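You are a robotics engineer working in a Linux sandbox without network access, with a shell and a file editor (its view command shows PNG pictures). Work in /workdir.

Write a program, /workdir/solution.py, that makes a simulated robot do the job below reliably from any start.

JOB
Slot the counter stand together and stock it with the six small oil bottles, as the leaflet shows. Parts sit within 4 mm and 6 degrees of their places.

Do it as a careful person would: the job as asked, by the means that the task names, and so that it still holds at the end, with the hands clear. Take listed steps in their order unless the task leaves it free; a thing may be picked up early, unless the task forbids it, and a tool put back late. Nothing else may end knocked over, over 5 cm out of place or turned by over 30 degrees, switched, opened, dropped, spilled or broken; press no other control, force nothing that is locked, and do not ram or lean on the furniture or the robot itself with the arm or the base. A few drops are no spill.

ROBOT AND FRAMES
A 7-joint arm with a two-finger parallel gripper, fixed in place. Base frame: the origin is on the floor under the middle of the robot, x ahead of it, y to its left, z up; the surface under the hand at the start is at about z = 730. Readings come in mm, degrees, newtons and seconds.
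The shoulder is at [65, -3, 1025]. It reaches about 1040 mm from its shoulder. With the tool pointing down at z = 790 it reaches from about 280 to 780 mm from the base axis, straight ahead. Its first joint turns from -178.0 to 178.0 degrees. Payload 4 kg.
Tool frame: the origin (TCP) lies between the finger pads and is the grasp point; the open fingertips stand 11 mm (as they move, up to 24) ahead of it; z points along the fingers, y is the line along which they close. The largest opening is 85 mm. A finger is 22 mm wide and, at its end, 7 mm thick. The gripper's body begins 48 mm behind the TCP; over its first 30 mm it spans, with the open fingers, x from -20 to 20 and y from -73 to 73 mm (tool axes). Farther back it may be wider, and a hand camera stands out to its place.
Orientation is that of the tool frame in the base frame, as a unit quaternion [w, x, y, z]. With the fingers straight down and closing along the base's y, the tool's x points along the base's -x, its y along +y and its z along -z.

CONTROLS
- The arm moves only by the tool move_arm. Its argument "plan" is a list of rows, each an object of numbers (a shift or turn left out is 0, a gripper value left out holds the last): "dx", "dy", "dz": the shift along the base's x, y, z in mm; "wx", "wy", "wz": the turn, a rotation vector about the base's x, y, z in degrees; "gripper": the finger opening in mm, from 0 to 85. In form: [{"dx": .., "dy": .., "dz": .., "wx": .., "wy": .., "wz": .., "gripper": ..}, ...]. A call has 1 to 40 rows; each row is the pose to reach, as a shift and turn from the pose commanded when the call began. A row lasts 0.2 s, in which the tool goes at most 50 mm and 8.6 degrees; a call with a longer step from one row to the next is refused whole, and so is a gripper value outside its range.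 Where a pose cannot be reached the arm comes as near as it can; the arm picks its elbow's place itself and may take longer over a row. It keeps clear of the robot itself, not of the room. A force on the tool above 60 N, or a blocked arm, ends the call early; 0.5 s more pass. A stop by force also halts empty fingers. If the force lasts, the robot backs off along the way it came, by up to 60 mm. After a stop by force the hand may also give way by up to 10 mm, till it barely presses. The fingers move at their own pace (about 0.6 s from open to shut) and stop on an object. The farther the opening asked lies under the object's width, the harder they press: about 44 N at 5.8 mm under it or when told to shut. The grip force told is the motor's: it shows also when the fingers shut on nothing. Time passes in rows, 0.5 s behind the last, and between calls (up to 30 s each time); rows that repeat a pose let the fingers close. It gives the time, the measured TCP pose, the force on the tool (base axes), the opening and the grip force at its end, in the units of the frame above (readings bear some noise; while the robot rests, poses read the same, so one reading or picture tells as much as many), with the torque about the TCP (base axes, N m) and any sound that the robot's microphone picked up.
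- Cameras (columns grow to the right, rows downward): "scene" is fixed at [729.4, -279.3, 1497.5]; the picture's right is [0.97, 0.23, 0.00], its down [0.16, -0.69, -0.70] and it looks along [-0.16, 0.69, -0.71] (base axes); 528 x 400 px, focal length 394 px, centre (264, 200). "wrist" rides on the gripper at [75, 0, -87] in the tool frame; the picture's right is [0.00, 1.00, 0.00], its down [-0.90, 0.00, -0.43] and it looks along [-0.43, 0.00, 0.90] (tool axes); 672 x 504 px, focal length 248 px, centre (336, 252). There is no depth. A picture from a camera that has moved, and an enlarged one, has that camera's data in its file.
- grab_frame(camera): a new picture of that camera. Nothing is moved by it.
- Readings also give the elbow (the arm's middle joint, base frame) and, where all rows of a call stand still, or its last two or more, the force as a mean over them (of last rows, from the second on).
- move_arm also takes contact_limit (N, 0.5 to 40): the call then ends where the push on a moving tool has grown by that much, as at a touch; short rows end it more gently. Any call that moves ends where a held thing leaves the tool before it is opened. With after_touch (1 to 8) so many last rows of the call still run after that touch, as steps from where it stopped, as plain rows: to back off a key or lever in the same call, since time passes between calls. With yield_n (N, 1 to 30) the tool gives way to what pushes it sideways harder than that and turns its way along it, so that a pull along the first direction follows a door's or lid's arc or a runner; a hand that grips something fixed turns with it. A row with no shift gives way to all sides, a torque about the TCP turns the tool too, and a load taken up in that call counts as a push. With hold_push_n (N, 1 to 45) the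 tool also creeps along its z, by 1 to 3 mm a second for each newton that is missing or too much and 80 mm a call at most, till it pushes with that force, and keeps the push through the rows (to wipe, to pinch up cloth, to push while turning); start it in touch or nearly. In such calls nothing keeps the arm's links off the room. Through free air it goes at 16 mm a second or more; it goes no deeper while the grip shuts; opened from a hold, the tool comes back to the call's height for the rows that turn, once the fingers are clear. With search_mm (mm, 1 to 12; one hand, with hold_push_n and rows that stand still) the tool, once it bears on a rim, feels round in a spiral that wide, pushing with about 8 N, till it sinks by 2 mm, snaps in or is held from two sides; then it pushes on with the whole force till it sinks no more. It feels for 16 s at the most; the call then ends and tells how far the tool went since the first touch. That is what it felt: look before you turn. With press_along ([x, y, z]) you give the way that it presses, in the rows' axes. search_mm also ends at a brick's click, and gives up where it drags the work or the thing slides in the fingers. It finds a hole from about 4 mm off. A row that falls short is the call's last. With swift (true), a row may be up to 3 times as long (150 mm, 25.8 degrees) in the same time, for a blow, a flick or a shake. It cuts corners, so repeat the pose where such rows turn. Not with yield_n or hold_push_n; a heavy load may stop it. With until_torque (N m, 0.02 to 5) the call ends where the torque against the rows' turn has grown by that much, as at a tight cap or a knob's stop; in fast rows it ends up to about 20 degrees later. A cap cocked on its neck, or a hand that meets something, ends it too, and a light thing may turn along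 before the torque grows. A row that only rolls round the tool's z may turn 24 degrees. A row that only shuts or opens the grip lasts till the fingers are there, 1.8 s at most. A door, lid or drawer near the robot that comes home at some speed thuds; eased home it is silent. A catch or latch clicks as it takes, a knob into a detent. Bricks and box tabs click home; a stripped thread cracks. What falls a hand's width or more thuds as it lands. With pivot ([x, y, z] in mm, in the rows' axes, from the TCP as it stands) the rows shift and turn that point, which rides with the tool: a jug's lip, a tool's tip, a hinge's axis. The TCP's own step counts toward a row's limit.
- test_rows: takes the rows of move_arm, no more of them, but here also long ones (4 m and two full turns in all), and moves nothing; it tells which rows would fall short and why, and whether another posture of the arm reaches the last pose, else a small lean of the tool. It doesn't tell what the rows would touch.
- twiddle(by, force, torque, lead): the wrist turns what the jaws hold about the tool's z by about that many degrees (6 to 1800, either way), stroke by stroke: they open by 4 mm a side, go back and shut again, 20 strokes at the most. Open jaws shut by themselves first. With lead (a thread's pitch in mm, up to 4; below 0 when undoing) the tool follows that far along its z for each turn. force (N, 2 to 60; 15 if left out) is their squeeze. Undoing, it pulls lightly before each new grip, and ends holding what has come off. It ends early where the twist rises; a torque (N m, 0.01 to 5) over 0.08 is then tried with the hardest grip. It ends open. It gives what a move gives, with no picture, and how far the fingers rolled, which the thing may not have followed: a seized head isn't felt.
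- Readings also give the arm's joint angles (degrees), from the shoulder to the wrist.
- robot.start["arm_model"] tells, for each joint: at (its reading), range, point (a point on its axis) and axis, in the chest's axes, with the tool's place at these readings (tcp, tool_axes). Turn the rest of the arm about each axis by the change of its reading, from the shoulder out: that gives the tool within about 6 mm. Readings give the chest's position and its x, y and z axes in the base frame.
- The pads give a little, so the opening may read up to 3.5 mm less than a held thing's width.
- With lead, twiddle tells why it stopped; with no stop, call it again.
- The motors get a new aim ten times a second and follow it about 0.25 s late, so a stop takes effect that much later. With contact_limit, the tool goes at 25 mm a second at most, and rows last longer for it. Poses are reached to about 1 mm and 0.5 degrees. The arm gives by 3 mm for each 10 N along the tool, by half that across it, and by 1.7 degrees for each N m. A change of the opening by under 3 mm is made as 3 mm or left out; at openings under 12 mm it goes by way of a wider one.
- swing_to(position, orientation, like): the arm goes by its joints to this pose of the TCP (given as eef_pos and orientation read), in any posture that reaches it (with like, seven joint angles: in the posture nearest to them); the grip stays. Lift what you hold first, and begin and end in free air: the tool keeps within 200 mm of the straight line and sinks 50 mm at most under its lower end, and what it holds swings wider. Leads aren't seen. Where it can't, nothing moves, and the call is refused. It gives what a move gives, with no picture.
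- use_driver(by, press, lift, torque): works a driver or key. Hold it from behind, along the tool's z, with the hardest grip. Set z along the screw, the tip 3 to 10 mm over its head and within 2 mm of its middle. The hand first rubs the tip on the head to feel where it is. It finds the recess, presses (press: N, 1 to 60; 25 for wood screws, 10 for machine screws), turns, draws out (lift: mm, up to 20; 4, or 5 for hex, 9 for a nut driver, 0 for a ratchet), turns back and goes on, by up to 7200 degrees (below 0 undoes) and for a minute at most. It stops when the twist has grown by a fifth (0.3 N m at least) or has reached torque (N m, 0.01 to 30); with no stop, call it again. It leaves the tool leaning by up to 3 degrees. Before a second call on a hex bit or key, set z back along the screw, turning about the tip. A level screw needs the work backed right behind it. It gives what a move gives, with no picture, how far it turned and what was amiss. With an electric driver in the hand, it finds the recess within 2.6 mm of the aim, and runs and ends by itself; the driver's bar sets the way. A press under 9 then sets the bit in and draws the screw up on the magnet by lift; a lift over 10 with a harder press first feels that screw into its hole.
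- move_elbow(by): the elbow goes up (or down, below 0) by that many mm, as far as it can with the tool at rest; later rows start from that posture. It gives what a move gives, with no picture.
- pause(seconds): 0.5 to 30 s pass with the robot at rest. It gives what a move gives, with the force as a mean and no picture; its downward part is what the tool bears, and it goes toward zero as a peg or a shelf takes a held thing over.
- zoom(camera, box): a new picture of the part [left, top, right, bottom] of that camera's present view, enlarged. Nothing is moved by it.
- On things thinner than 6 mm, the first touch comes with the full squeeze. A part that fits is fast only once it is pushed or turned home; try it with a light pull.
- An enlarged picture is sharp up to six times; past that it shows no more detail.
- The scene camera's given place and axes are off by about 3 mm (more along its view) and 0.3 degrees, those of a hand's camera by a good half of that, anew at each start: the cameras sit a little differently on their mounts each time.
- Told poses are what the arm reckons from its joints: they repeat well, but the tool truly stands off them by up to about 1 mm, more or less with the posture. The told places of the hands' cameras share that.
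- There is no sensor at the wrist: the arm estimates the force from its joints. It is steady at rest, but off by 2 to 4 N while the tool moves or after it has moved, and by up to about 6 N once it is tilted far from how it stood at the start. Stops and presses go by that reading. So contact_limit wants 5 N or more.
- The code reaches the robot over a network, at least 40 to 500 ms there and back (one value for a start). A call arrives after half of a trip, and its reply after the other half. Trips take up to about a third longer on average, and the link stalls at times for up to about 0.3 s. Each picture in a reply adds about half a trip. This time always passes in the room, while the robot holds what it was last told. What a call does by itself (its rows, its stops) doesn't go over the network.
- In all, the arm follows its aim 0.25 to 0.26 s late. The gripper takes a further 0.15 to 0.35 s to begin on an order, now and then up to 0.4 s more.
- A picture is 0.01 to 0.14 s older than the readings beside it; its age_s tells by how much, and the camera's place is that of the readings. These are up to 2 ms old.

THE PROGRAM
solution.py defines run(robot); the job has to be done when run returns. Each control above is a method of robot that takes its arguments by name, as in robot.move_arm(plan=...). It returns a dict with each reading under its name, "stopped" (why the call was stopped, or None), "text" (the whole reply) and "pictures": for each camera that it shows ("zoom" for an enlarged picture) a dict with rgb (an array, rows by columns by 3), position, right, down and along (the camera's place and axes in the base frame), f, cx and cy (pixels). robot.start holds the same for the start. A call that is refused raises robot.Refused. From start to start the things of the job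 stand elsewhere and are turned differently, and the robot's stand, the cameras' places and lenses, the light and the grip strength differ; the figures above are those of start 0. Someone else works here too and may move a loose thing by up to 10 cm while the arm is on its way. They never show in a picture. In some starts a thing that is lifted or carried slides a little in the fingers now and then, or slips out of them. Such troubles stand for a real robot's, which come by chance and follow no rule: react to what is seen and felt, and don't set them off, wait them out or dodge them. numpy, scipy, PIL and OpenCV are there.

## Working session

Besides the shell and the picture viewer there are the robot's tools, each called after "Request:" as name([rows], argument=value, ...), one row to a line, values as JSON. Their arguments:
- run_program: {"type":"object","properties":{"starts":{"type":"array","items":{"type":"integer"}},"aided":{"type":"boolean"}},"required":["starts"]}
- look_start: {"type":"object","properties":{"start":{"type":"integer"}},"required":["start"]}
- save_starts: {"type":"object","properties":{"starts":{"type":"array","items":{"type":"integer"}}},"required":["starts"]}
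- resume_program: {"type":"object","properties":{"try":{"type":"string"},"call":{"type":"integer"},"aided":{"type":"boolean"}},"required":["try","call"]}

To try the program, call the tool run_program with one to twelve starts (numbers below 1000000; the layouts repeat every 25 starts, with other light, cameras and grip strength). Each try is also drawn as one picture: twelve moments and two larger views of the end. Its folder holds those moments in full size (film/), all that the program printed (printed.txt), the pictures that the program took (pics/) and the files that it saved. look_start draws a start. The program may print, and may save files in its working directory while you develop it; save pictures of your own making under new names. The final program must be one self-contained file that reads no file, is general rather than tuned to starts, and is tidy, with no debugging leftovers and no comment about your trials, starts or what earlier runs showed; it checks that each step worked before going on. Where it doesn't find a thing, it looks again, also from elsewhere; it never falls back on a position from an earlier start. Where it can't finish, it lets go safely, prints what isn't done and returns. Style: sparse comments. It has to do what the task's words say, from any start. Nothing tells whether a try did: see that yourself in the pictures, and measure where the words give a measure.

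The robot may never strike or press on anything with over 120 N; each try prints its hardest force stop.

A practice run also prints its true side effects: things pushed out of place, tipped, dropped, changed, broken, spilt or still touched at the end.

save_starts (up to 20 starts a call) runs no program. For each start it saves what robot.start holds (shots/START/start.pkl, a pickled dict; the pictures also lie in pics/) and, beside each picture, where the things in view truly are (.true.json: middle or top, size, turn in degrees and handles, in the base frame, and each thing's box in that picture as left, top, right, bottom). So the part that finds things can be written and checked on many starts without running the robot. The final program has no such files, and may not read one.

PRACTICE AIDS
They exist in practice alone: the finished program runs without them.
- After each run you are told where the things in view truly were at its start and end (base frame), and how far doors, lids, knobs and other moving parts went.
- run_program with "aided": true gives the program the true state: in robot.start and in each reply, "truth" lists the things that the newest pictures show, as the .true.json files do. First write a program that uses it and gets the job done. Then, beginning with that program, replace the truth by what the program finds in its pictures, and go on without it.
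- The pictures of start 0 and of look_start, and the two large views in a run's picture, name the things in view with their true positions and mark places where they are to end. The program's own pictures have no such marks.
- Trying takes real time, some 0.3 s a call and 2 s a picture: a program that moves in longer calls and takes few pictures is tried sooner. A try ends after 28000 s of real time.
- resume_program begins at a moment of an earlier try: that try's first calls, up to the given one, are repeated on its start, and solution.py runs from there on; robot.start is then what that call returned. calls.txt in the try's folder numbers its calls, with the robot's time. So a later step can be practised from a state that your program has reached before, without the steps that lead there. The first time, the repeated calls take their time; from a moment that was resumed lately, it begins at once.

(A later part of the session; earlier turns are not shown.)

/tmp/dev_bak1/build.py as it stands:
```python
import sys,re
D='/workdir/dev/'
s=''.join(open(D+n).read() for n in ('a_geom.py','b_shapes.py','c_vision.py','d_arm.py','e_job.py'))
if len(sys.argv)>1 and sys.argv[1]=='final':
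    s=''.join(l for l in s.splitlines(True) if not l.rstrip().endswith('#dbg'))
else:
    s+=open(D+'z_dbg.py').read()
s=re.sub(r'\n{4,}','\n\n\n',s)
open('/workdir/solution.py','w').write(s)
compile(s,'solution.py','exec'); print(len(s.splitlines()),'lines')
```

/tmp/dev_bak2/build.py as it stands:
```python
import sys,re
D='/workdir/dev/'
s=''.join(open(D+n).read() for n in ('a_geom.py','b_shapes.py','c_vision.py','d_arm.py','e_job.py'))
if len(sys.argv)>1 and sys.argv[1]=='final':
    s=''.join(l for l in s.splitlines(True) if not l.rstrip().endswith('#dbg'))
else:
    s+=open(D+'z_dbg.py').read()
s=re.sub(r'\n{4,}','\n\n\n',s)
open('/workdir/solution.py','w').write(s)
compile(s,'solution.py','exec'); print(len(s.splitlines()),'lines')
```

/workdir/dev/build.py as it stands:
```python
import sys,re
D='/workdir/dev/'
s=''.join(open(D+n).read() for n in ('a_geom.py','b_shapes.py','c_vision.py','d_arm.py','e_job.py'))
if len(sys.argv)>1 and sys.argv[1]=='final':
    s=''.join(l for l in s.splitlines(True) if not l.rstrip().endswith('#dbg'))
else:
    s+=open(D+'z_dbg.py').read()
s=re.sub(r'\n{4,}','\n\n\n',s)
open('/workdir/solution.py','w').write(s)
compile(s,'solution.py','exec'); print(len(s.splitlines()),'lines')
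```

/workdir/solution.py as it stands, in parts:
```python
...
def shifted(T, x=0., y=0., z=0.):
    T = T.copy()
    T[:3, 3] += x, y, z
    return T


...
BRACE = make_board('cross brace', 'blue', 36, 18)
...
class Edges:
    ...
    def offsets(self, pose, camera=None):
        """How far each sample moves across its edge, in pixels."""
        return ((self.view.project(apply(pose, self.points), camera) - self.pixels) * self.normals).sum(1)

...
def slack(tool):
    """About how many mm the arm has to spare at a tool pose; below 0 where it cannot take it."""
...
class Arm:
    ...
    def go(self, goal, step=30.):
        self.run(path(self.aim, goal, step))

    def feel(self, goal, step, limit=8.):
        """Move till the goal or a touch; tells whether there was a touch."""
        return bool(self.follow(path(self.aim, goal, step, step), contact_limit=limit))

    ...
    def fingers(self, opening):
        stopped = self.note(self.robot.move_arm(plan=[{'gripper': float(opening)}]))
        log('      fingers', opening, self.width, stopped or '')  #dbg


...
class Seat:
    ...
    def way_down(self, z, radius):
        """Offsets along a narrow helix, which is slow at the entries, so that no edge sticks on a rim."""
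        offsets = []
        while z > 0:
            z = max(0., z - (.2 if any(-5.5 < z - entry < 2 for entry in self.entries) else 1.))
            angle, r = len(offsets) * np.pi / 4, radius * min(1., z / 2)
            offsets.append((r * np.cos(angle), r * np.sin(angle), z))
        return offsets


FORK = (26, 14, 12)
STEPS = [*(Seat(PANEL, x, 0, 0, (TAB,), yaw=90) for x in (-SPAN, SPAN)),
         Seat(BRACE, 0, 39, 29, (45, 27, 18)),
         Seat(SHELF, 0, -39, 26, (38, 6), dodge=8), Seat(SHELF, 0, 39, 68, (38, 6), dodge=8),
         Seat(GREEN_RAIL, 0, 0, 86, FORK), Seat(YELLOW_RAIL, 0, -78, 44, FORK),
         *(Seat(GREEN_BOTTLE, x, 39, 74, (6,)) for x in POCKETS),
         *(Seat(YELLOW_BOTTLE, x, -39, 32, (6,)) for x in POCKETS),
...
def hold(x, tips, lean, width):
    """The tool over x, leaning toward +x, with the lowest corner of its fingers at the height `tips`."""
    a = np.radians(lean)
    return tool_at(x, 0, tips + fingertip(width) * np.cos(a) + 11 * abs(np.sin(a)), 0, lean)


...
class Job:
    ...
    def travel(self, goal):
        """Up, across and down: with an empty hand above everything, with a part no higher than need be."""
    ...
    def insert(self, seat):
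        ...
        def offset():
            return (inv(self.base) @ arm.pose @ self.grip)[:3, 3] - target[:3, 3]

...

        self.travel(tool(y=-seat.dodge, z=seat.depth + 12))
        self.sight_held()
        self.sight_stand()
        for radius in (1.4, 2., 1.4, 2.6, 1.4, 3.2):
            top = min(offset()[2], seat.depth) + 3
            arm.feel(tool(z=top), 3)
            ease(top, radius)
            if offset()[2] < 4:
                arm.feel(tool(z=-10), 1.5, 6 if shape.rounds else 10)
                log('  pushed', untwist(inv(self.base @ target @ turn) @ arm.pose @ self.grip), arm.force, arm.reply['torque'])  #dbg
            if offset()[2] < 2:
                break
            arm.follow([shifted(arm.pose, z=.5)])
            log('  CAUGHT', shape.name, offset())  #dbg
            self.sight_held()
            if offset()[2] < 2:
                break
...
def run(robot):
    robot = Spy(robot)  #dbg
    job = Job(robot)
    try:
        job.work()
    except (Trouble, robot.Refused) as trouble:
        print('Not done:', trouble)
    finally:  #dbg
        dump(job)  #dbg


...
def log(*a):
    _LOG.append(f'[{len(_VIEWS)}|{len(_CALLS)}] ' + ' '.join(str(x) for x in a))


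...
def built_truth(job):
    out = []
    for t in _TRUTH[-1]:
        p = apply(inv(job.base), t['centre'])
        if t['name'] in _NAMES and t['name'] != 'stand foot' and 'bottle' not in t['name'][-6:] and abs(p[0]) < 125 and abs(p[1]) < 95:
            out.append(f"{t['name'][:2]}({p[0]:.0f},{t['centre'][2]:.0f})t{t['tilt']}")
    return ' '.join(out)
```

Request:
run_program(starts=[1,2,3,5], aided=true)

```text
start 1: the program ran to its end; ended at 259 s after 148 calls; force stops 0; side effects: none; picture: runs/022_start1/film.png
truly, at the start (base frame, mm): stand foot middle [508.0, 387.0, 740.0], turned -37.0 degrees; side panel middle [395.0, 527.0, 845.0], turned -41.0 degrees; side panel middle [611.0, 246.0, 845.0], turned -45.0 degrees; cross brace middle [364.0, 554.0, 760.0], turned 49.0 degrees; yellow price rail middle [332.0, 582.0, 756.0], turned 49.0 degrees; green price rail middle [670.0, 187.0, 756.0], turned 45.0 degrees; sign board middle [641.0, 216.0, 769.0], turned 45.0 degrees; bottle shelf middle [219.0, 414.0, 736.0], turned -44.0 degrees; small palm oil bottle middle [249.0, 728.0, 788.0], turned -92.0 degrees; small palm oil bottle middle [204.0, 584.0, 788.0], turned -141.0 degrees; small palm oil bottle middle [429.0, 725.0, 788.0], turned 40.0 degrees; bottle shelf middle [432.0, 228.0, 736.0], turned -45.0 degrees; small coconut oil bottle middle [667.0, 77.0, 788.0], turned 178.0 degrees; small coconut oil bottle middle [752.0, 141.0, 788.0], turned -125.0 degrees; small coconut oil bottle middle [811.0, 351.0, 788.0], turned 85.0 degrees; board holder middle [641.0, 216.0, 742.0], turned -45.0 degrees
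truly, at the end (base frame, mm): stand foot middle [508.0, 387.0, 740.0], turned -37.0 degrees; side panel middle [434.0, 443.0, 842.0], turned -37.0 degrees; side panel middle [584.0, 330.0, 842.0], turned -37.0 degrees; cross brace middle [532.0, 418.0, 786.0], turned 143.0 degrees; yellow price rail middle [332.0, 582.0, 756.0], turned 49.0 degrees; green price rail middle [670.0, 187.0, 756.0], turned 45.0 degrees; sign board middle [641.0, 216.0, 769.0], turned 45.0 degrees; bottle shelf middle [219.0, 414.0, 736.0], turned -44.0 degrees; small palm oil bottle middle [249.0, 728.0, 788.0], turned -92.0 degrees; small palm oil bottle middle [204.0, 584.0, 788.0], turned -141.0 degrees; small palm oil bottle middle [429.0, 725.0, 788.0], turned 40.0 degrees; bottle shelf middle [432.0, 228.0, 736.0], turned -45.0 degrees; small coconut oil bottle middle [667.0, 77.0, 788.0], turned 178.0 degrees; small coconut oil bottle middle [752.0, 141.0, 788.0], turned -125.0 degrees; small coconut oil bottle middle [811.0, 351.0, 788.0], turned 85.0 degrees; board holder middle [641.0, 216.0, 742.0], turned -45.0 degrees
[] 3 done
views 33 time 258.8 cpu 25

start 2: the program ran to its end; ended at 169 s after 67 calls; force stops 0; side effects: cs side0 is still touched; picture: runs/022_start2/film.png
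truly, at the start (base frame, mm): stand foot middle [499.0, 319.0, 740.0], turned -55.0 degrees; side panel middle [376.0, 518.0, 845.0], turned -39.0 degrees; side panel middle [637.0, 141.0, 845.0], turned -47.0 degrees; cross brace middle [343.0, 545.0, 760.0], turned 51.0 degrees; yellow price rail middle [311.0, 571.0, 756.0], turned 51.0 degrees; green price rail middle [694.0, 79.0, 756.0], turned 43.0 degrees; sign board middle [666.0, 110.0, 769.0], turned 43.0 degrees; bottle shelf middle [288.0, 273.0, 736.0], turned -48.0 degrees; small palm oil bottle middle [214.0, 586.0, 788.0], turned -122.0 degrees; small palm oil bottle middle [171.0, 491.0, 788.0], turned 156.0 degrees; small palm oil bottle middle [242.0, 429.0, 788.0], turned -142.0 degrees; bottle shelf middle [458.0, 118.0, 736.0], turned -39.0 degrees; small coconut oil bottle middle [664.0, -16.0, 788.0], turned -39.0 degrees; small coconut oil bottle middle [573.0, -33.0, 788.0], turned -1.0 degrees; small coconut oil bottle middle [864.0, 186.0, 788.0], turned -93.0 degrees; pan rest middle [63.0, 586.0, 807.0], turned -135.0 degrees
truly, at the end (base frame, mm): stand foot middle [517.0, 290.0, 740.0], turned -55.0 degrees; side panel middle [448.0, 397.0, 860.0], turned -55.0 degrees; side panel middle [637.0, 141.0, 845.0], turned -47.0 degrees; cross brace middle [343.0, 545.0, 760.0], turned 51.0 degrees; yellow price rail middle [311.0, 571.0, 756.0], turned 51.0 degrees; green price rail middle [694.0, 79.0, 756.0], turned 43.0 degrees; sign board middle [666.0, 110.0, 769.0], turned 43.0 degrees; bottle shelf middle [288.0, 273.0, 736.0], turned -48.0 degrees; small palm oil bottle middle [214.0, 586.0, 788.0], turned -122.0 degrees; small palm oil bottle middle [171.0, 491.0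, 788.0], turned 156.0 degrees; small palm oil bottle middle [242.0, 429.0, 788.0], turned -142.0 degrees; bottle shelf middle [458.0, 118.0, 736.0], turned -39.0 degrees; small coconut oil bottle middle [664.0, -16.0, 788.0], turned -39.0 degrees; small coconut oil bottle middle [573.0, -33.0, 788.0], turned -1.0 degrees; small coconut oil bottle middle [864.0, 186.0, 788.0], turned -93.0 degrees; board holder middle [343.0, 545.0, 742.0], turned -39.0 degrees
Not done: the arm was stopped: it fell short
["[19|66] TROUBLE the arm was stopped: it fell short ('side panel', array([444.37, 400.48, 7"] 0 done
views 19 time 168.7 cpu 69

start 3: the program ran to its end; ended at 308 s after 160 calls; force stops 0; side effects: none; picture: runs/022_start3/film.png
truly, at the start (base frame, mm): stand foot middle [515.0, 273.0, 740.0], turned 149.0 degrees; side panel middle [321.0, 386.0, 845.0], turned -40.0 degrees; side panel middle [640.0, 104.0, 845.0], turned -49.0 degrees; cross brace middle [288.0, 413.0, 760.0], turned 50.0 degrees; yellow price rail middle [256.0, 440.0, 756.0], turned 50.0 degrees; green price rail middle [695.0, 41.0, 756.0], turned 41.0 degrees; sign board middle [667.0, 73.0, 769.0], turned 41.0 degrees; bottle shelf middle [294.0, 204.0, 736.0], turned -50.0 degrees; small palm oil bottle middle [187.0, 476.0, 788.0], turned -163.0 degrees; small palm oil bottle middle [286.0, 616.0, 788.0], turned 9.0 degrees; small palm oil bottle middle [353.0, 587.0, 788.0], turned 115.0 degrees; bottle shelf middle [462.0, 39.0, 736.0], turned -49.0 degrees; small coconut oil bottle middle [753.0, 6.0, 788.0], turned -83.0 degrees; small coconut oil bottle middle [567.0, -84.0, 788.0], turned -9.0 degrees; small coconut oil bottle middle [856.0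, 105.0, 788.0], turned 160.0 degrees; board holder middle [667.0, 73.0, 742.0], turned -49.0 degrees
truly, at the end (base frame, mm): stand foot middle [515.0, 272.0, 740.0], turned 149.0 degrees; side panel middle [437.0, 319.0, 842.0], turned -31.0 degrees; side panel middle [599.0, 222.0, 842.0], turned -31.0 degrees; cross brace middle [536.0, 305.0, 787.0], turned -31.0 degrees; yellow price rail middle [256.0, 440.0, 756.0], turned 50.0 degrees; green price rail middle [695.0, 41.0, 756.0], turned 41.0 degrees; sign board middle [667.0, 73.0, 769.0], turned 41.0 degrees; bottle shelf middle [294.0, 204.0, 736.0], turned -50.0 degrees; small palm oil bottle middle [187.0, 476.0, 788.0], turned -163.0 degrees; small palm oil bottle middle [286.0, 616.0, 788.0], turned 9.0 degrees; small palm oil bottle middle [353.0, 587.0, 788.0], turned 115.0 degrees; bottle shelf middle [462.0, 39.0, 736.0], turned -49.0 degrees; small coconut oil bottle middle [753.0, 6.0, 788.0], turned -83.0 degrees; small coconut oil bottle middle [567.0, -84.0, 788.0], turned -9.0 degrees; small coconut oil bottle middle [856.0, 105.0, 788.0], turned 160.0 degrees; board holder middle [667.0, 73.0, 742.0], turned -49.0 degrees
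[] 3 done
views 37 time 307.7 cpu 71

start 5: the program ran to its end; ended at 349 s after 170 calls; force stops 0; side effects: none; picture: runs/022_start5/film.png
truly, at the start (base frame, mm): stand foot middle [615.0, 373.0, 740.0], turned -43.0 degrees; side panel middle [441.0, 448.0, 845.0], turned -49.0 degrees; side panel middle [697.0, 199.0, 845.0], turned -39.0 degrees; cross brace middle [413.0, 479.0, 760.0], turned 41.0 degrees; yellow price rail middle [386.0, 511.0, 756.0], turned 41.0 degrees; green price rail middle [762.0, 146.0, 756.0], turned 51.0 degrees; sign board middle [730.0, 173.0, 769.0], turned 51.0 degrees; bottle shelf middle [360.0, 300.0, 736.0], turned -49.0 degrees; small palm oil bottle middle [237.0, 576.0, 788.0], turned -49.0 degrees; small palm oil bottle middle [235.0, 401.0, 788.0], turned 129.0 degrees; small palm oil bottle middle [395.0, 614.0, 788.0], turned 178.0 degrees; bottle shelf middle [516.0, 127.0, 736.0], turned -52.0 degrees; small coconut oil bottle middle [751.0, -21.0, 788.0], turned 122.0 degrees; small coconut oil bottle middle [930.0, 207.0, 788.0], turned -120.0 degrees; small coconut oil bottle middle [798.0, 74.0, 788.0], turned -154.0 degrees
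truly, at the end (base frame, mm): stand foot middle [561.0, 314.0, 740.0], turned -43.0 degrees; side panel middle [493.0, 379.0, 842.0], turned -43.0 degrees; side panel middle [631.0, 249.0, 842.0], turned -43.0 degrees; cross brace middle [588.0, 342.0, 786.0], turned -43.0 degrees; yellow price rail middle [386.0, 511.0, 756.0], turned 41.0 degrees; green price rail middle [763.0, 146.0, 756.0], turned 51.0 degrees; sign board middle [730.0, 173.0, 769.0], turned 51.0 degrees; bottle shelf middle [360.0, 300.0, 736.0], turned -49.0 degrees; small palm oil bottle middle [237.0, 576.0, 788.0], turned -49.0 degrees; small palm oil bottle middle [235.0, 401.0, 788.0], turned 129.0 degrees; small palm oil bottle middle [395.0, 614.0, 788.0], turned 178.0 degrees; bottle shelf middle [516.0, 127.0, 736.0], turned -52.0 degrees; small coconut oil bottle middle [751.0, -21.0, 788.0], turned 122.0 degrees; small coconut oil bottle middle [930.0, 207.0, 788.0], turned -120.0 degrees; small coconut oil bottle middle [798.0, 74.0, 788.0], turned -154.0 degrees; board holder middle [730.0, 173.0, 742.0], turned -39.0 degrees
[] 3 done
views 39 time 348.9 cpu 78
```

```bash
cd /workdir; for f in runs/022_start*/log.txt; do echo == $f; awk '/pick cross/{f=1} f' $f | grep -E 'eased|pushed|CAUGHT|lean [0-9.]* [a-z]|TRUE' | sed -E 's/ +/ /g; s/\[ /[/g; s/^\[[0-9|]*\]//; s/ T \[.*//' | awk '/TRUE/{t=$0; next} {if (t!="" || $0 !~ /eased/) print $0, t; t=""}' | cut -c1-140; done
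```

```text
== runs/022_start1/log.txt
 eased 1.4 [0.03 -0.33 19.9 ] lag 1.5 [-1.2 2.6 0.1] False  TRUE si(-91,842)t2 si(91,842)t2 cr(1,805)t0
 eased 1.4 [0.07 -0.05 17.6 ] lag 0.8 [-1.4 2.1 -0.1] False  TRUE si(-91,842)t2 si(92,842)t2 cr(1,803)t0
 eased 1.4 [-0.04 -0.29 16.99] lag 1.8 [-1.8 2.9 1.5] False  TRUE si(-92,842)t1 si(91,842)t3 cr(1,802)t0
 eased 1.4 [-0.47 -0.08 15.89] lag 2.3 [-3.3 2.8 2. ] False  TRUE si(-94,842)t0 si(90,842)t3 cr(1,801)t1
 eased 1.4 [-1.38 0.08 14.29] lag 1.7 [-2.6 1.3 1.8] False  TRUE si(-96,842)t1 si(89,842)t4 cr(-1,800)t2
 eased 1.4 [-1.79 -0.07 13.7 ] lag 3.3 [-4.6 3.1 3.8] False  TRUE si(-97,842)t2 si(89,842)t4 cr(-1,799)t2
 eased 1.4 [0.14 0.16 6.83] lag -0.6 [-2.8 0.5 -1.8] False  TRUE si(-94,842)t0 si(96,842)t0 cr(1,793)t2
 eased 1.4 [-0.49 -0.05 5.94] lag 1.5 [-0.1 1.8 0. ] False  TRUE si(-96,842)t1 si(96,842)t0 cr(0,791)t1
 eased 1.4 [0.42 -0.17 1.63] lag 0.2 [-2.1 1.3 -0.4] False  TRUE si(-93,842)t1 si(96,842)t0 cr(1,787)t0
 eased 1.4 [0.4 -0.1 1.34] lag 1.3 [-1.4 1.5 -0.2] False  TRUE si(-93,842)t1 si(96,842)t0 cr(1,787)t0
 pushed [-0.47 0.07 0.73 -0.19 -0.25 -0.12] [-1.1 1.8 -1.4] [-0.02, -0.12, 0.11] 
 lean 1.2 si(-92,842)t1 si(96,842)t0 cr(2,786)t0 
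== runs/022_start2/log.txt
== runs/022_start3/log.txt
 eased 1.4 [0.12 -0.06 19.19] lag 0.8 [0.2 2.9 3.2] False  TRUE si(-95,842)t1 si(97,842)t2 cr(0,804)t0
 eased 1.4 [0.22 0.03 17.58] lag 0.8 [-0.4 4. 1.6] False  TRUE si(-95,842)t0 si(97,842)t1 cr(-1,803)t0
 eased 1.4 [0. 0.02 16.1 ] lag 0.9 [0.4 2.5 4. ] False  TRUE si(-97,842)t1 si(96,842)t1 cr(-1,801)t0
 eased 1.4 [0.35 -0.06 13.59] lag -0.0 [0.5 2.3 1.6] False  TRUE si(-96,842)t0 si(95,842)t0 cr(-1,799)t0
 eased 1.4 [-0.47 0.37 13.4 ] lag 0.8 [1.8 -1.2 1.5] False  TRUE si(-96,842)t0 si(95,842)t0 cr(-1,798)t0
 eased 1.4 [0.01 0.31 10.89] lag 0.5 [0. 2.7 1.4] False  TRUE si(-95,842)t1 si(93,842)t1 cr(-0,796)t0
 eased 1.4 [1.07 0.31 8.28] lag 0.9 [-0.7 -0.7 1.6] False  TRUE si(-93,842)t1 si(96,842)t1 cr(-0,793)t0
 eased 1.4 [0.4 0.47 6.59] lag 2.2 [2.3 -0.8 4.4] False  TRUE si(-93,842)t1 si(96,842)t1 cr(-0,792)t0
 eased 1.4 [1.14 0.18 3.39] lag 2.0 [0.1 0. 4.6] False  TRUE si(-91,842)t2 si(97,842)t1 cr(1,788)t0
 eased 1.4 [1.43 0.47 2.09] lag 2.1 [0.8 -1.2 5.5] False  TRUE si(-91,842)t3 si(97,842)t2 cr(1,787)t0
 pushed [1.47 0.25 1.3 -0. -0.31 -0.17] [1.8 0.6 3. ] [-0.26, -0.22, 0.02] 
 lean 2.6 si(-91,842)t3 si(98,842)t2 cr(1,787)t0 
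== runs/022_start5/log.txt
 eased 1.4 [-0. -0.4 18.8] lag 0.4 [2.1 3.4 2.3] False  TRUE si(-94,842)t1 si(94,841)t0 cr(-1,804)t0
 eased 1.4 [-0.42 -0.25 17.8 ] lag 1.0 [1.7 3.4 3.2] False  TRUE si(-94,842)t1 si(94,841)t0 cr(-1,802)t0
 eased 1.4 [0.79 -0.28 16.48] lag 1.3 [1.7 2.8 3. ] False  TRUE si(-93,842)t1 si(95,842)t0 cr(1,801)t1
 eased 1.4 [1.3 -0.16 15.17] lag 1.6 [3. 2.7 4. ] False  TRUE si(-92,842)t2 si(95,842)t1 cr(1,800)t1
 eased 1.4 [1.66 -0.14 14.49] lag 1.9 [3.8 -0.2 4. ] False  TRUE si(-91,842)t3 si(97,842)t1 cr(1,799)t2
 eased 1.4 [2.42 -0.13 12.68] lag 2.3 [3.4 0.6 4.8] False  TRUE si(-90,842)t4 si(98,842)t2 cr(2,797)t3
 eased 1.4 [3.3 0.06 10.58] lag 3.2 [2. -1.1 5.7] False  TRUE si(-88,842)t5 si(101,842)t4 cr(3,795)t4
 eased 1.4 [0.12 -0.46 4.83] lag 0.4 [4.6 0.8 1.4] False  TRUE si(-96,842)t1 si(95,842)t0 cr(-1,790)t2
 eased 1.4 [0.33 -0.59 1.91] lag 0.5 [0.1 3.2 2.6] False  TRUE si(-94,842)t1 si(95,842)t1 cr(-0,787)t0
 eased 1.4 [0.48 -0.17 1.51] lag 1.5 [0.2 2.4 3.7] False  TRUE si(-94,842)t1 si(95,842)t1 cr(-0,786)t0
 pushed [0.48 -0.17 1.41 -0.01 -0.29 -0.14] [0.1 1.7 2.4] [-0.1, 0.01, 0.03] 
 lean 0.6 si(-95,842)t1 si(95,842)t0 cr(-0,786)t0 
```

```bash
cd /workdir && tail -8 runs/022_start2/log.txt | sed -E 's/ +/ /g' | cut -c1-200; python dev/build.py && python - <<'E'
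s=open('solution.py').read()
s=s.replace('''            offsets.append((r * np.cos(angle), r * np.sin(angle), z))
''','''            offsets.append((r * np.cos(angle), r * np.sin(angle), z))
            if self.shape is BRACE:
                offsets[-1] = (0, r * np.sin(angle), z) if z > 20.5 else (r * np.cos(angle) * min(1, max(0, z - 6) / 4), .5 * np.sin(angle * 1.6), z)
                if z <= 6:
                    break
''')
s=s.replace('''            if offset()[2] < 4:
''','''            if shape is BRACE and offset()[2] < 8:
                def shot(tag):
                    self.robot.zoom(camera='wrist', box=[0, 0, 672, 504]); log('  TRUE', tag, built_truth(self), arm.force)
                def test():
                    for st, sg in ((STEPS[0], -1), (STEPS[1], 1)):
                        t = max([self.base @ st.pose @ hold(78 - 16 * np.sin(np.radians(l)), 184, l, 9) for l in (20, 30, 40, 50)], key=lambda tool: min(slack(tool), 15))
                        arm.fingers(30); self.travel(shifted(t, z=35)); arm.feel(t, 5, 6); arm.fingers(0)
                        arm.feel(shifted(t, *(sg * 10 * self.base[:3, 0])), 2, 8); shot(f'out{sg}')
                        arm.feel(t, 2, 8); arm.fingers(30); arm.go(shifted(arm.aim, z=35), 9)
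                    shot('left alone')
                shot('before'); here = arm.aim
                arm.fingers(16); shot('released'); self.held = None; self.done[seat] = seat.pose
                arm.go(shifted(arm.aim, z=40), 9)
                test()
                arm.fingers(22); self.travel(shifted(here, z=30)); arm.feel(shifted(here, z=-5), 4, 6); arm.fingers(0)
                arm.feel(shifted(here, z=-25), 1.5, 15); shot('pushed'); arm.fingers(22); shot('released'); arm.go(shifted(arm.aim, z=40), 9)
                test()
                raise SystemExit
            if offset()[2] < 4:
''')
s=s.replace("    except (Trouble, robot.Refused) as trouble:","    except (Trouble, robot.Refused, SystemExit) as trouble:")
open('solution.py','w').write(s)
E
```

```text
[17|60] miss [-0. -0.3 -0.56] [-0.2 0.08 0.01] F [ 2.3 -0.5 -1.5] [0.05, 0.41, 0.02] j [54.8, 41.4, -9.1, 99.2, 36.6, 17.3, -42.6] 
[19|63] sight [0.34 0.21 0. 0. 0. 0.03] 0.98 err [-1.1 0.5 -0.5] tilt 0
[19|64] fingers 0 8.8 
[19|64] width 8.8 [ 1.9 -0.8 -1.6] 39.5
[19|65] miss [-0. 0.1 -0.16] [-0.09 0.13 0.03] F [ 0.6 0.9 -1.5] [-0.26, 0.19, -0.13] j [52.9, 39.2, -12.0, 98.1, 35.1, 21.0, -40.4] 
[19|66] miss [-0.89 2.75 4.8 ] [0.99 0.29 0.48] F [-3.6 1.5 5.5] [0.33, 0.17, 0.16] j [45.6, 33.5, -4.4, 109.4, 33.4, 13.4, -44.4] 
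[19|66] TROUBLE the arm was stopped: it fell short ('side panel', array([444.37, 400.48, 766.81]))
[19|67] miss [ 1.6 -2.7 -5. ] [-1.12 -0.07 -0.4 ] F [ 1.1 -0.7 -2. ] [0.01, 0.23, 0.06] j [43.4, 31.0, -7.7, 107.4, 31.4, 19.3, -41.7] 
1408 lines
```

Request:
run_program(starts=[1,3,6,8], aided=true)

```text
start 1: the program ran to its end; ended at 321 s after 182 calls; force stops 0; side effects: none; picture: runs/023_start1/film.png
truly, at the start (base frame, mm): stand foot middle [508.0, 387.0, 740.0], turned -37.0 degrees; side panel middle [395.0, 527.0, 845.0], turned -41.0 degrees; side panel middle [611.0, 246.0, 845.0], turned -45.0 degrees; cross brace middle [364.0, 554.0, 760.0], turned 49.0 degrees; yellow price rail middle [332.0, 582.0, 756.0], turned 49.0 degrees; green price rail middle [670.0, 187.0, 756.0], turned 45.0 degrees; sign board middle [641.0, 216.0, 769.0], turned 45.0 degrees; bottle shelf middle [219.0, 414.0, 736.0], turned -44.0 degrees; small palm oil bottle middle [249.0, 728.0, 788.0], turned -92.0 degrees; small palm oil bottle middle [204.0, 584.0, 788.0], turned -141.0 degrees; small palm oil bottle middle [429.0, 725.0, 788.0], turned 40.0 degrees; bottle shelf middle [432.0, 228.0, 736.0], turned -45.0 degrees; small coconut oil bottle middle [667.0, 77.0, 788.0], turned 178.0 degrees; small coconut oil bottle middle [752.0, 141.0, 788.0], turned -125.0 degrees; small coconut oil bottle middle [811.0, 351.0, 788.0], turned 85.0 degrees; board holder middle [641.0, 216.0, 742.0], turned -45.0 degrees
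truly, at the end (base frame, mm): stand foot middle [507.0, 388.0, 740.0], turned -37.0 degrees; side panel middle [432.0, 445.0, 842.0], turned -37.0 degrees; side panel middle [583.0, 331.0, 842.0], turned -37.0 degrees; cross brace middle [531.0, 419.0, 786.0], turned -37.0 degrees; yellow price rail middle [332.0, 582.0, 756.0], turned 49.0 degrees; green price rail middle [670.0, 187.0, 756.0], turned 45.0 degrees; sign board middle [641.0, 216.0, 769.0], turned 45.0 degrees; bottle shelf middle [219.0, 414.0, 736.0], turned -44.0 degrees; small palm oil bottle middle [249.0, 728.0, 788.0], turned -92.0 degrees; small palm oil bottle middle [204.0, 584.0, 788.0], turned -141.0 degrees; small palm oil bottle middle [429.0, 725.0, 788.0], turned 40.0 degrees; bottle shelf middle [432.0, 228.0, 736.0], turned -45.0 degrees; small coconut oil bottle middle [667.0, 77.0, 788.0], turned 178.0 degrees; small coconut oil bottle middle [752.0, 141.0, 788.0], turned -125.0 degrees; small coconut oil bottle middle [811.0, 351.0, 788.0], turned 85.0 degrees; board holder middle [641.0, 216.0, 742.0], turned -45.0 degrees
Not done: 
[] 3 done
views 34 time 320.7 cpu 25

start 3: the program ran to its end; ended at 367 s after 188 calls; force stops 0; side effects: none; picture: runs/023_start3/film.png
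truly, at the start (base frame, mm): stand foot middle [515.0, 273.0, 740.0], turned 149.0 degrees; side panel middle [321.0, 386.0, 845.0], turned -40.0 degrees; side panel middle [640.0, 104.0, 845.0], turned -49.0 degrees; cross brace middle [288.0, 413.0, 760.0], turned 50.0 degrees; yellow price rail middle [256.0, 440.0, 756.0], turned 50.0 degrees; green price rail middle [695.0, 41.0, 756.0], turned 41.0 degrees; sign board middle [667.0, 73.0, 769.0], turned 41.0 degrees; bottle shelf middle [294.0, 204.0, 736.0], turned -50.0 degrees; small palm oil bottle middle [187.0, 476.0, 788.0], turned -163.0 degrees; small palm oil bottle middle [286.0, 616.0, 788.0], turned 9.0 degrees; small palm oil bottle middle [353.0, 587.0, 788.0], turned 115.0 degrees; bottle shelf middle [462.0, 39.0, 736.0], turned -49.0 degrees; small coconut oil bottle middle [753.0, 6.0, 788.0], turned -83.0 degrees; small coconut oil bottle middle [567.0, -84.0, 788.0], turned -9.0 degrees; small coconut oil bottle middle [856.0, 105.0, 788.0], turned 160.0 degrees; board holder middle [667.0, 73.0, 742.0], turned -49.0 degrees
truly, at the end (base frame, mm): stand foot middle [515.0, 273.0, 740.0], turned 149.0 degrees; side panel middle [437.0, 320.0, 842.0], turned -31.0 degrees; side panel middle [597.0, 223.0, 842.0], turned -31.0 degrees; cross brace middle [536.0, 306.0, 786.0], turned 149.0 degrees; yellow price rail middle [256.0, 440.0, 756.0], turned 50.0 degrees; green price rail middle [695.0, 41.0, 756.0], turned 41.0 degrees; sign board middle [667.0, 73.0, 769.0], turned 41.0 degrees; bottle shelf middle [294.0, 204.0, 736.0], turned -50.0 degrees; small palm oil bottle middle [187.0, 476.0, 788.0], turned -163.0 degrees; small palm oil bottle middle [286.0, 616.0, 788.0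], turned 9.0 degrees; small palm oil bottle middle [353.0, 587.0, 788.0], turned 115.0 degrees; bottle shelf middle [462.0, 39.0, 736.0], turned -49.0 degrees; small coconut oil bottle middle [753.0, 6.0, 788.0], turned -83.0 degrees; small coconut oil bottle middle [567.0, -84.0, 788.0], turned -9.0 degrees; small coconut oil bottle middle [856.0, 105.0, 788.0], turned 160.0 degrees; board holder middle [667.0, 73.0, 742.0], turned -49.0 degrees
Not done: 
[] 3 done
views 36 time 366.8 cpu 72

start 6: the program ran to its end; ended at 396 s after 208 calls; force stops 0; side effects: none; picture: runs/023_start6/film.png
truly, at the start (base frame, mm): stand foot middle [502.0, 337.0, 740.0], turned -50.0 degrees; side panel middle [352.0, 458.0, 845.0], turned -40.0 degrees; side panel middle [621.0, 145.0, 845.0], turned -44.0 degrees; cross brace middle [320.0, 486.0, 760.0], turned 50.0 degrees; yellow price rail middle [288.0, 513.0, 756.0], turned 50.0 degrees; green price rail middle [682.0, 86.0, 756.0], turned 46.0 degrees; sign board middle [652.0, 115.0, 769.0], turned 46.0 degrees; bottle shelf middle [283.0, 289.0, 736.0], turned -40.0 degrees; small palm oil bottle middle [179.0, 640.0, 788.0], turned 96.0 degrees; small palm oil bottle middle [142.0, 406.0, 788.0], turned -166.0 degrees; small palm oil bottle middle [169.0, 476.0, 788.0], turned -80.0 degrees; bottle shelf middle [459.0, 111.0, 736.0], turned -42.0 degrees; small coconut oil bottle middle [821.0, 229.0, 788.0], turned 119.0 degrees; small coconut oil bottle middle [741.0, 346.0, 788.0], turned 96.0 degrees; small coconut oil bottle middle [775.0, 59.0, 788.0], turned 158.0 degrees; pan rest middle [63.0, 586.0, 807.0], turned -135.0 degrees
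truly, at the end (base frame, mm): stand foot middle [503.0, 336.0, 740.0], turned -50.0 degrees; side panel middle [441.0, 409.0, 842.0], turned -50.0 degrees; side panel middle [564.0, 263.0, 842.0], turned -50.0 degrees; cross brace middle [533.0, 361.0, 786.0], turned -50.0 degrees; yellow price rail middle [288.0, 513.0, 756.0], turned 50.0 degrees; green price rail middle [682.0, 86.0, 756.0], turned 46.0 degrees; sign board middle [652.0, 115.0, 769.0], turned 46.0 degrees; bottle shelf middle [283.0, 289.0, 736.0], turned -40.0 degrees; small palm oil bottle middle [179.0, 640.0, 788.0], turned 96.0 degrees; small palm oil bottle middle [142.0, 406.0, 788.0], turned -166.0 degrees; small palm oil bottle middle [169.0, 476.0, 788.0], turned -80.0 degrees; bottle shelf middle [459.0, 111.0, 736.0], turned -42.0 degrees; small coconut oil bottle middle [821.0, 229.0, 788.0], turned 119.0 degrees; small coconut oil bottle middle [741.0, 346.0, 788.0], turned 96.0 degrees; small coconut oil bottle middle [775.0, 59.0, 788.0], turned 158.0 degrees; board holder middle [652.0, 115.0, 742.0], turned -44.0 degrees
Not done: 
[] 3 done
views 42 time 396.4 cpu 73

start 8: the program ran to its end; ended at 392 s after 210 calls; force stops 0; side effects: none; picture: runs/023_start8/film.png
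truly, at the start (base frame, mm): stand foot middle [581.0, 236.0, 740.0], turned -42.0 degrees; side panel middle [368.0, 350.0, 845.0], turned -40.0 degrees; side panel middle [653.0, 72.0, 845.0], turned -48.0 degrees; cross brace middle [336.0, 377.0, 760.0], turned 50.0 degrees; yellow price rail middle [304.0, 404.0, 756.0], turned 50.0 degrees; green price rail middle [709.0, 10.0, 756.0], turned 42.0 degrees; sign board middle [681.0, 41.0, 769.0], turned 42.0 degrees; bottle shelf middle [331.0, 161.0, 736.0], turned -37.0 degrees; small palm oil bottle middle [156.0, 388.0, 788.0], turned 10.0 degrees; small palm oil bottle middle [487.0, 430.0, 788.0], turned 109.0 degrees; small palm oil bottle middle [207.0, 499.0, 788.0], turned 101.0 degrees; bottle shelf middle [520.0, -23.0, 736.0], turned -46.0 degrees; small coconut oil bottle middle [718.0, -82.0, 788.0], turned -137.0 degrees; small coconut oil bottle middle [859.0, 84.0, 788.0], turned -33.0 degrees; small coconut oil bottle middle [828.0, 182.0, 788.0], turned -121.0 degrees; board holder middle [681.0, 41.0, 742.0], turned -48.0 degrees
truly, at the end (base frame, mm): stand foot middle [581.0, 234.0, 740.0], turned -42.0 degrees; side panel middle [514.0, 297.0, 843.0], turned -42.0 degrees; side panel middle [652.0, 171.0, 842.0], turned -42.0 degrees; cross brace middle [608.0, 263.0, 787.0], turned 138.0 degrees; yellow price rail middle [304.0, 404.0, 756.0], turned 50.0 degrees; green price rail middle [709.0, 10.0, 756.0], turned 42.0 degrees; sign board middle [681.0, 41.0, 769.0], turned 42.0 degrees; bottle shelf middle [331.0, 161.0, 736.0], turned -37.0 degrees; small palm oil bottle middle [156.0, 388.0, 788.0], turned 10.0 degrees; small palm oil bottle middle [487.0, 430.0, 788.0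], turned 109.0 degrees; small palm oil bottle middle [207.0, 499.0, 788.0], turned 101.0 degrees; bottle shelf middle [520.0, -23.0, 736.0], turned -46.0 degrees; small coconut oil bottle middle [718.0, -82.0, 788.0], turned -137.0 degrees; small coconut oil bottle middle [859.0, 84.0, 788.0], turned -33.0 degrees; small coconut oil bottle middle [828.0, 182.0, 788.0], turned -121.0 degrees; board holder middle [681.0, 41.0, 742.0], turned -48.0 degrees
Not done: 
[] 3 done
views 44 time 391.8 cpu 77
```

```bash
cd /workdir; for f in runs/023_start*/log.txt; do echo == $f; awk '/pick cross/{f=1} f' $f | grep -E 'eased|pushed|CAUGHT|TRUE' | sed -E 's/ +/ /g; s/\[ /[/g; s/^\[[0-9|]*\]//' | cut -c1-110 | tail -n +3; done
```

```text
== runs/023_start1/log.txt
 eased 1.4 [0.16 0.32 25.14] lag -0.5 [0.6 -0.2 -1.4] False
 eased 1.4 [-0.06 -0.01 22.43] lag 0.8 [2.5 1.7 0. ] False
 eased 1.4 [0.19 0.28 18.24] lag 2.2 [1.7 0.3 2.9] False
 eased 1.4 [1.52 0.23 13.51] lag 3.1 [1.3 -0.1 4.2] False
 eased 1.4 [3.31 0.32 10.64] lag 5.2 [2.9 -2.4 7.4] False
 CAUGHT cross brace [1.72 0.2 10.42]
 eased 2.0 [0.89 -0.15 6.33] lag 0.6 [0.3 -1.8 0.1] False
 TRUE before si(-88,842)t5 si(97,842)t1 cr(1,798)t4 [0.3 -1.8 0.1]
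 TRUE released si(-88,842)t5 si(96,843)t1 cr(1,797)t4 [0.5 -0.5 -0.5]
 TRUE out-1 si(-94,842)t1 si(95,842)t0 cr(1,797)t3 [-0.6 -0.1 2.2]
 TRUE out1 si(-97,842)t1 si(100,842)t3 cr(3,800)t6 [-2.2 3.4 -1.3]
 TRUE left alone si(-97,842)t1 si(93,842)t1 cr(-1,794)t2 [-1.3 1.4 -1.4]
 TRUE pushed si(-95,842)t1 si(95,841)t0 cr(0,786)t0 [-0.2 0.7 -1. ]
 TRUE released si(-95,842)t1 si(95,841)t0 cr(0,786)t0 [0.9 0.8 -2.1]
 TRUE out-1 si(-99,842)t2 si(92,842)t2 cr(-3,790)t2 [1.6 -2.1 -1.2]
 TRUE out1 si(-95,842)t0 si(98,842)t2 cr(1,786)t0 [-3. 2.2 -0.6]
 TRUE left alone si(-95,842)t0 si(95,842)t0 cr(0,786)t0 [-0.6 0.3 -1.9]
== runs/023_start3/log.txt
 eased 1.4 [-0.04 0.29 26.38] lag 0.8 [0.4 -0.9 2.1] False
 eased 1.4 [0.32 -0.18 22.38] lag 0.8 [1.3 2.4 2.4] False
 eased 1.4 [-0.37 -0.01 16.88] lag 0.9 [3.1 0.6 2.2] False
 eased 1.4 [-0.25 0.07 10.48] lag 0.1 [-0.9 1.8 0.6] False
 eased 1.4 [0.2 0.1 6.18] lag 0.8 [2.6 1.7 0.9] False
 TRUE before si(-93,842)t2 si(95,842)t1 cr(1,791)t0 [2.6 1.7 0.9]
 TRUE released si(-92,842)t2 si(95,842)t1 cr(1,791)t0 [0.7 0. 0. ]
 TRUE out-1 si(-100,842)t2 si(92,842)t1 cr(-4,798)t4 [4. -0.4 0.1]
 TRUE out1 si(-90,842)t3 si(99,842)t3 cr(2,789)t1 [-1.1 2.1 0.6]
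 TRUE left alone si(-91,842)t3 si(96,842)t1 cr(1,789)t2 [0.9 -0.3 -0.3]
 TRUE pushed si(-91,842)t3 si(98,842)t2 cr(1,786)t0 [-0.4 0.7 0.3]
 TRUE released si(-91,842)t3 si(98,842)t2 cr(1,786)t0 [-0.1 0.6 -0.2]
 TRUE out-1 si(-101,842)t3 si(93,842)t1 cr(-4,796)t6 [2.6 -1.6 -0.3]
 TRUE out1 si(-90,842)t3 si(99,842)t3 cr(1,786)t0 [-1.5 1.3 1.2]
 TRUE left alone si(-92,842)t2 si(95,842)t0 cr(0,786)t1 [1.5 -0.1 0.2]
== runs/023_start6/log.txt
 eased 1.4 [0.26 0.44 27.19] lag 1.6 [-5.2 -0.8 4.4] False
 eased 1.4 [0.36 0. 23.5 ] lag 1.9 [1.2 3.1 2.4] False
 eased 1.4 [0.51 0.32 18.11] lag 2.1 [-0.3 1.4 4.8] False
 eased 1.4 [0.42 0.27 17.62] lag 0.0 [-1.1 0.9 1.9] True
 CAUGHT cross brace [0.42 0.27 17.62]
 eased 2.0 [-0.6 0.67 17.56] lag 2.1 [-0.8 0.2 3. ] False
 eased 2.0 [-2.42 0.38 12.76] lag 0.0 [-0.8 0.9 1.6] True
 CAUGHT cross brace [-2.46 0.68 12.76]
 eased 1.4 [-0.14 0.77 18.3 ] lag 2.9 [-2.1 -0.1 4.3] False
 eased 1.4 [-0.18 0.82 18.09] lag 0.0 [-3.1 0.4 0.5] True
 CAUGHT cross brace [-0.18 0.82 18.09]
 eased 2.6 [0.18 0.48 17.34] lag 1.5 [1.1 -1.2 2.7] False
 eased 2.6 [0.39 0.49 10.51] lag 1.1 [-1. 2.1 4.2] False
 eased 2.6 [0.37 0.53 6.53] lag 1.1 [1. 0.7 3.5] False
 TRUE before si(-95,841)t0 si(93,842)t1 cr(-1,786)t0 [1. 0.7 3.5]
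 TRUE released si(-95,841)t0 si(93,842)t1 cr(0,786)t0 [-0.6 -0.4 -1.3]
 TRUE out-1 si(-99,842)t3 si(91,842)t2 cr(-2,789)t2 [2.7 -3.3 1.9]
 TRUE out1 si(-95,842)t1 si(98,842)t2 cr(2,786)t0 [-3.6 3.4 -2.2]
 TRUE left alone si(-95,842)t1 si(96,842)t1 cr(1,786)t0 [-2. 0.9 -4.3]
 TRUE pushed si(-95,842)t1 si(96,842)t0 cr(1,786)t0 [0.6 1.5 -0.1]
 TRUE released si(-95,842)t1 si(96,842)t0 cr(1,786)t0 [0.2 1.3 -0.5]
 TRUE out-1 si(-99,842)t3 si(93,842)t2 cr(-1,790)t2 [1.4 -3.9 -1. ]
 TRUE out1 si(-95,842)t1 si(98,842)t2 cr(2,786)t1 [-5.4 3.9 -2.3]
 TRUE left alone si(-95,842)t1 si(96,842)t0 cr(1,786)t0 [-1. 1.6 -3.3]
== runs/023_start8/log.txt
 eased 1.4 [-0.24 0.64 26.13] lag 0.5 [-2.5 -0.3 -2. ] False
 eased 1.4 [-0.34 0.07 22.02] lag 0.4 [2.6 1.5 -1.4] False
 eased 1.4 [-0.69 0.29 17.42] lag 1.4 [2.2 -1.1 -0.6] False
 eased 1.4 [-3.06 0.25 13.02] lag 0.0 [0.8 -0.3 -2.4] True
 CAUGHT cross brace [-2.72 0.02 13.42]
 eased 2.0 [0.77 0.59 8.8 ] lag 3.5 [-1.1 -1.6 0. ] False
 CAUGHT cross brace [0.76 0.45 8.8 ]
 eased 1.4 [1.17 -0.04 8.02] lag 2.9 [0. 0.2 0.7] False
 CAUGHT cross brace [1.36 -0.25 8.12]
 eased 2.6 [1.27 0.38 8.31] lag 2.8 [2.7 -0.5 0.4] False
 CAUGHT cross brace [1.39 0.29 8.49]
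 eased 1.4 [1.65 0.7 7.96] lag 2.9 [0.7 -3.6 -0.1] False
 TRUE before si(-93,842)t0 si(92,842)t3 cr(1,798)t4 [0.7 -3.6 -0.1]
 TRUE released si(-93,842)t0 si(92,842)t3 cr(1,798)t4 [0.3 -2.2 -3.8]
 TRUE out-1 si(-98,842)t3 si(92,842)t3 cr(-2,803)t7 [1.4 -1.8 -1.7]
 TRUE out1 si(-89,842)t3 si(101,842)t2 cr(3,793)t1 [-1.3 1.2 -2.3]
 TRUE left alone si(-89,842)t3 si(98,842)t1 cr(3,791)t1 [0.2 0.6 -1.4]
 TRUE pushed si(-87,842)t4 si(102,842)t3 cr(3,787)t0 [0. -1.2 -2.8]
 TRUE released si(-87,842)t4 si(102,842)t3 cr(3,787)t0 [-0.5 -2.1 -2.9]
 TRUE out-1 si(-93,842)t1 si(97,842)t0 cr(2,793)t3 [0.2 -1.3 2.6]
 TRUE out1 si(-89,843)t3 si(101,842)t2 cr(3,787)t1 [-1.7 0.6 -2.1]
 TRUE left alone si(-91,843)t2 si(96,842)t0 cr(2,787)t1 [0.1 -1.2 -0.9]
```

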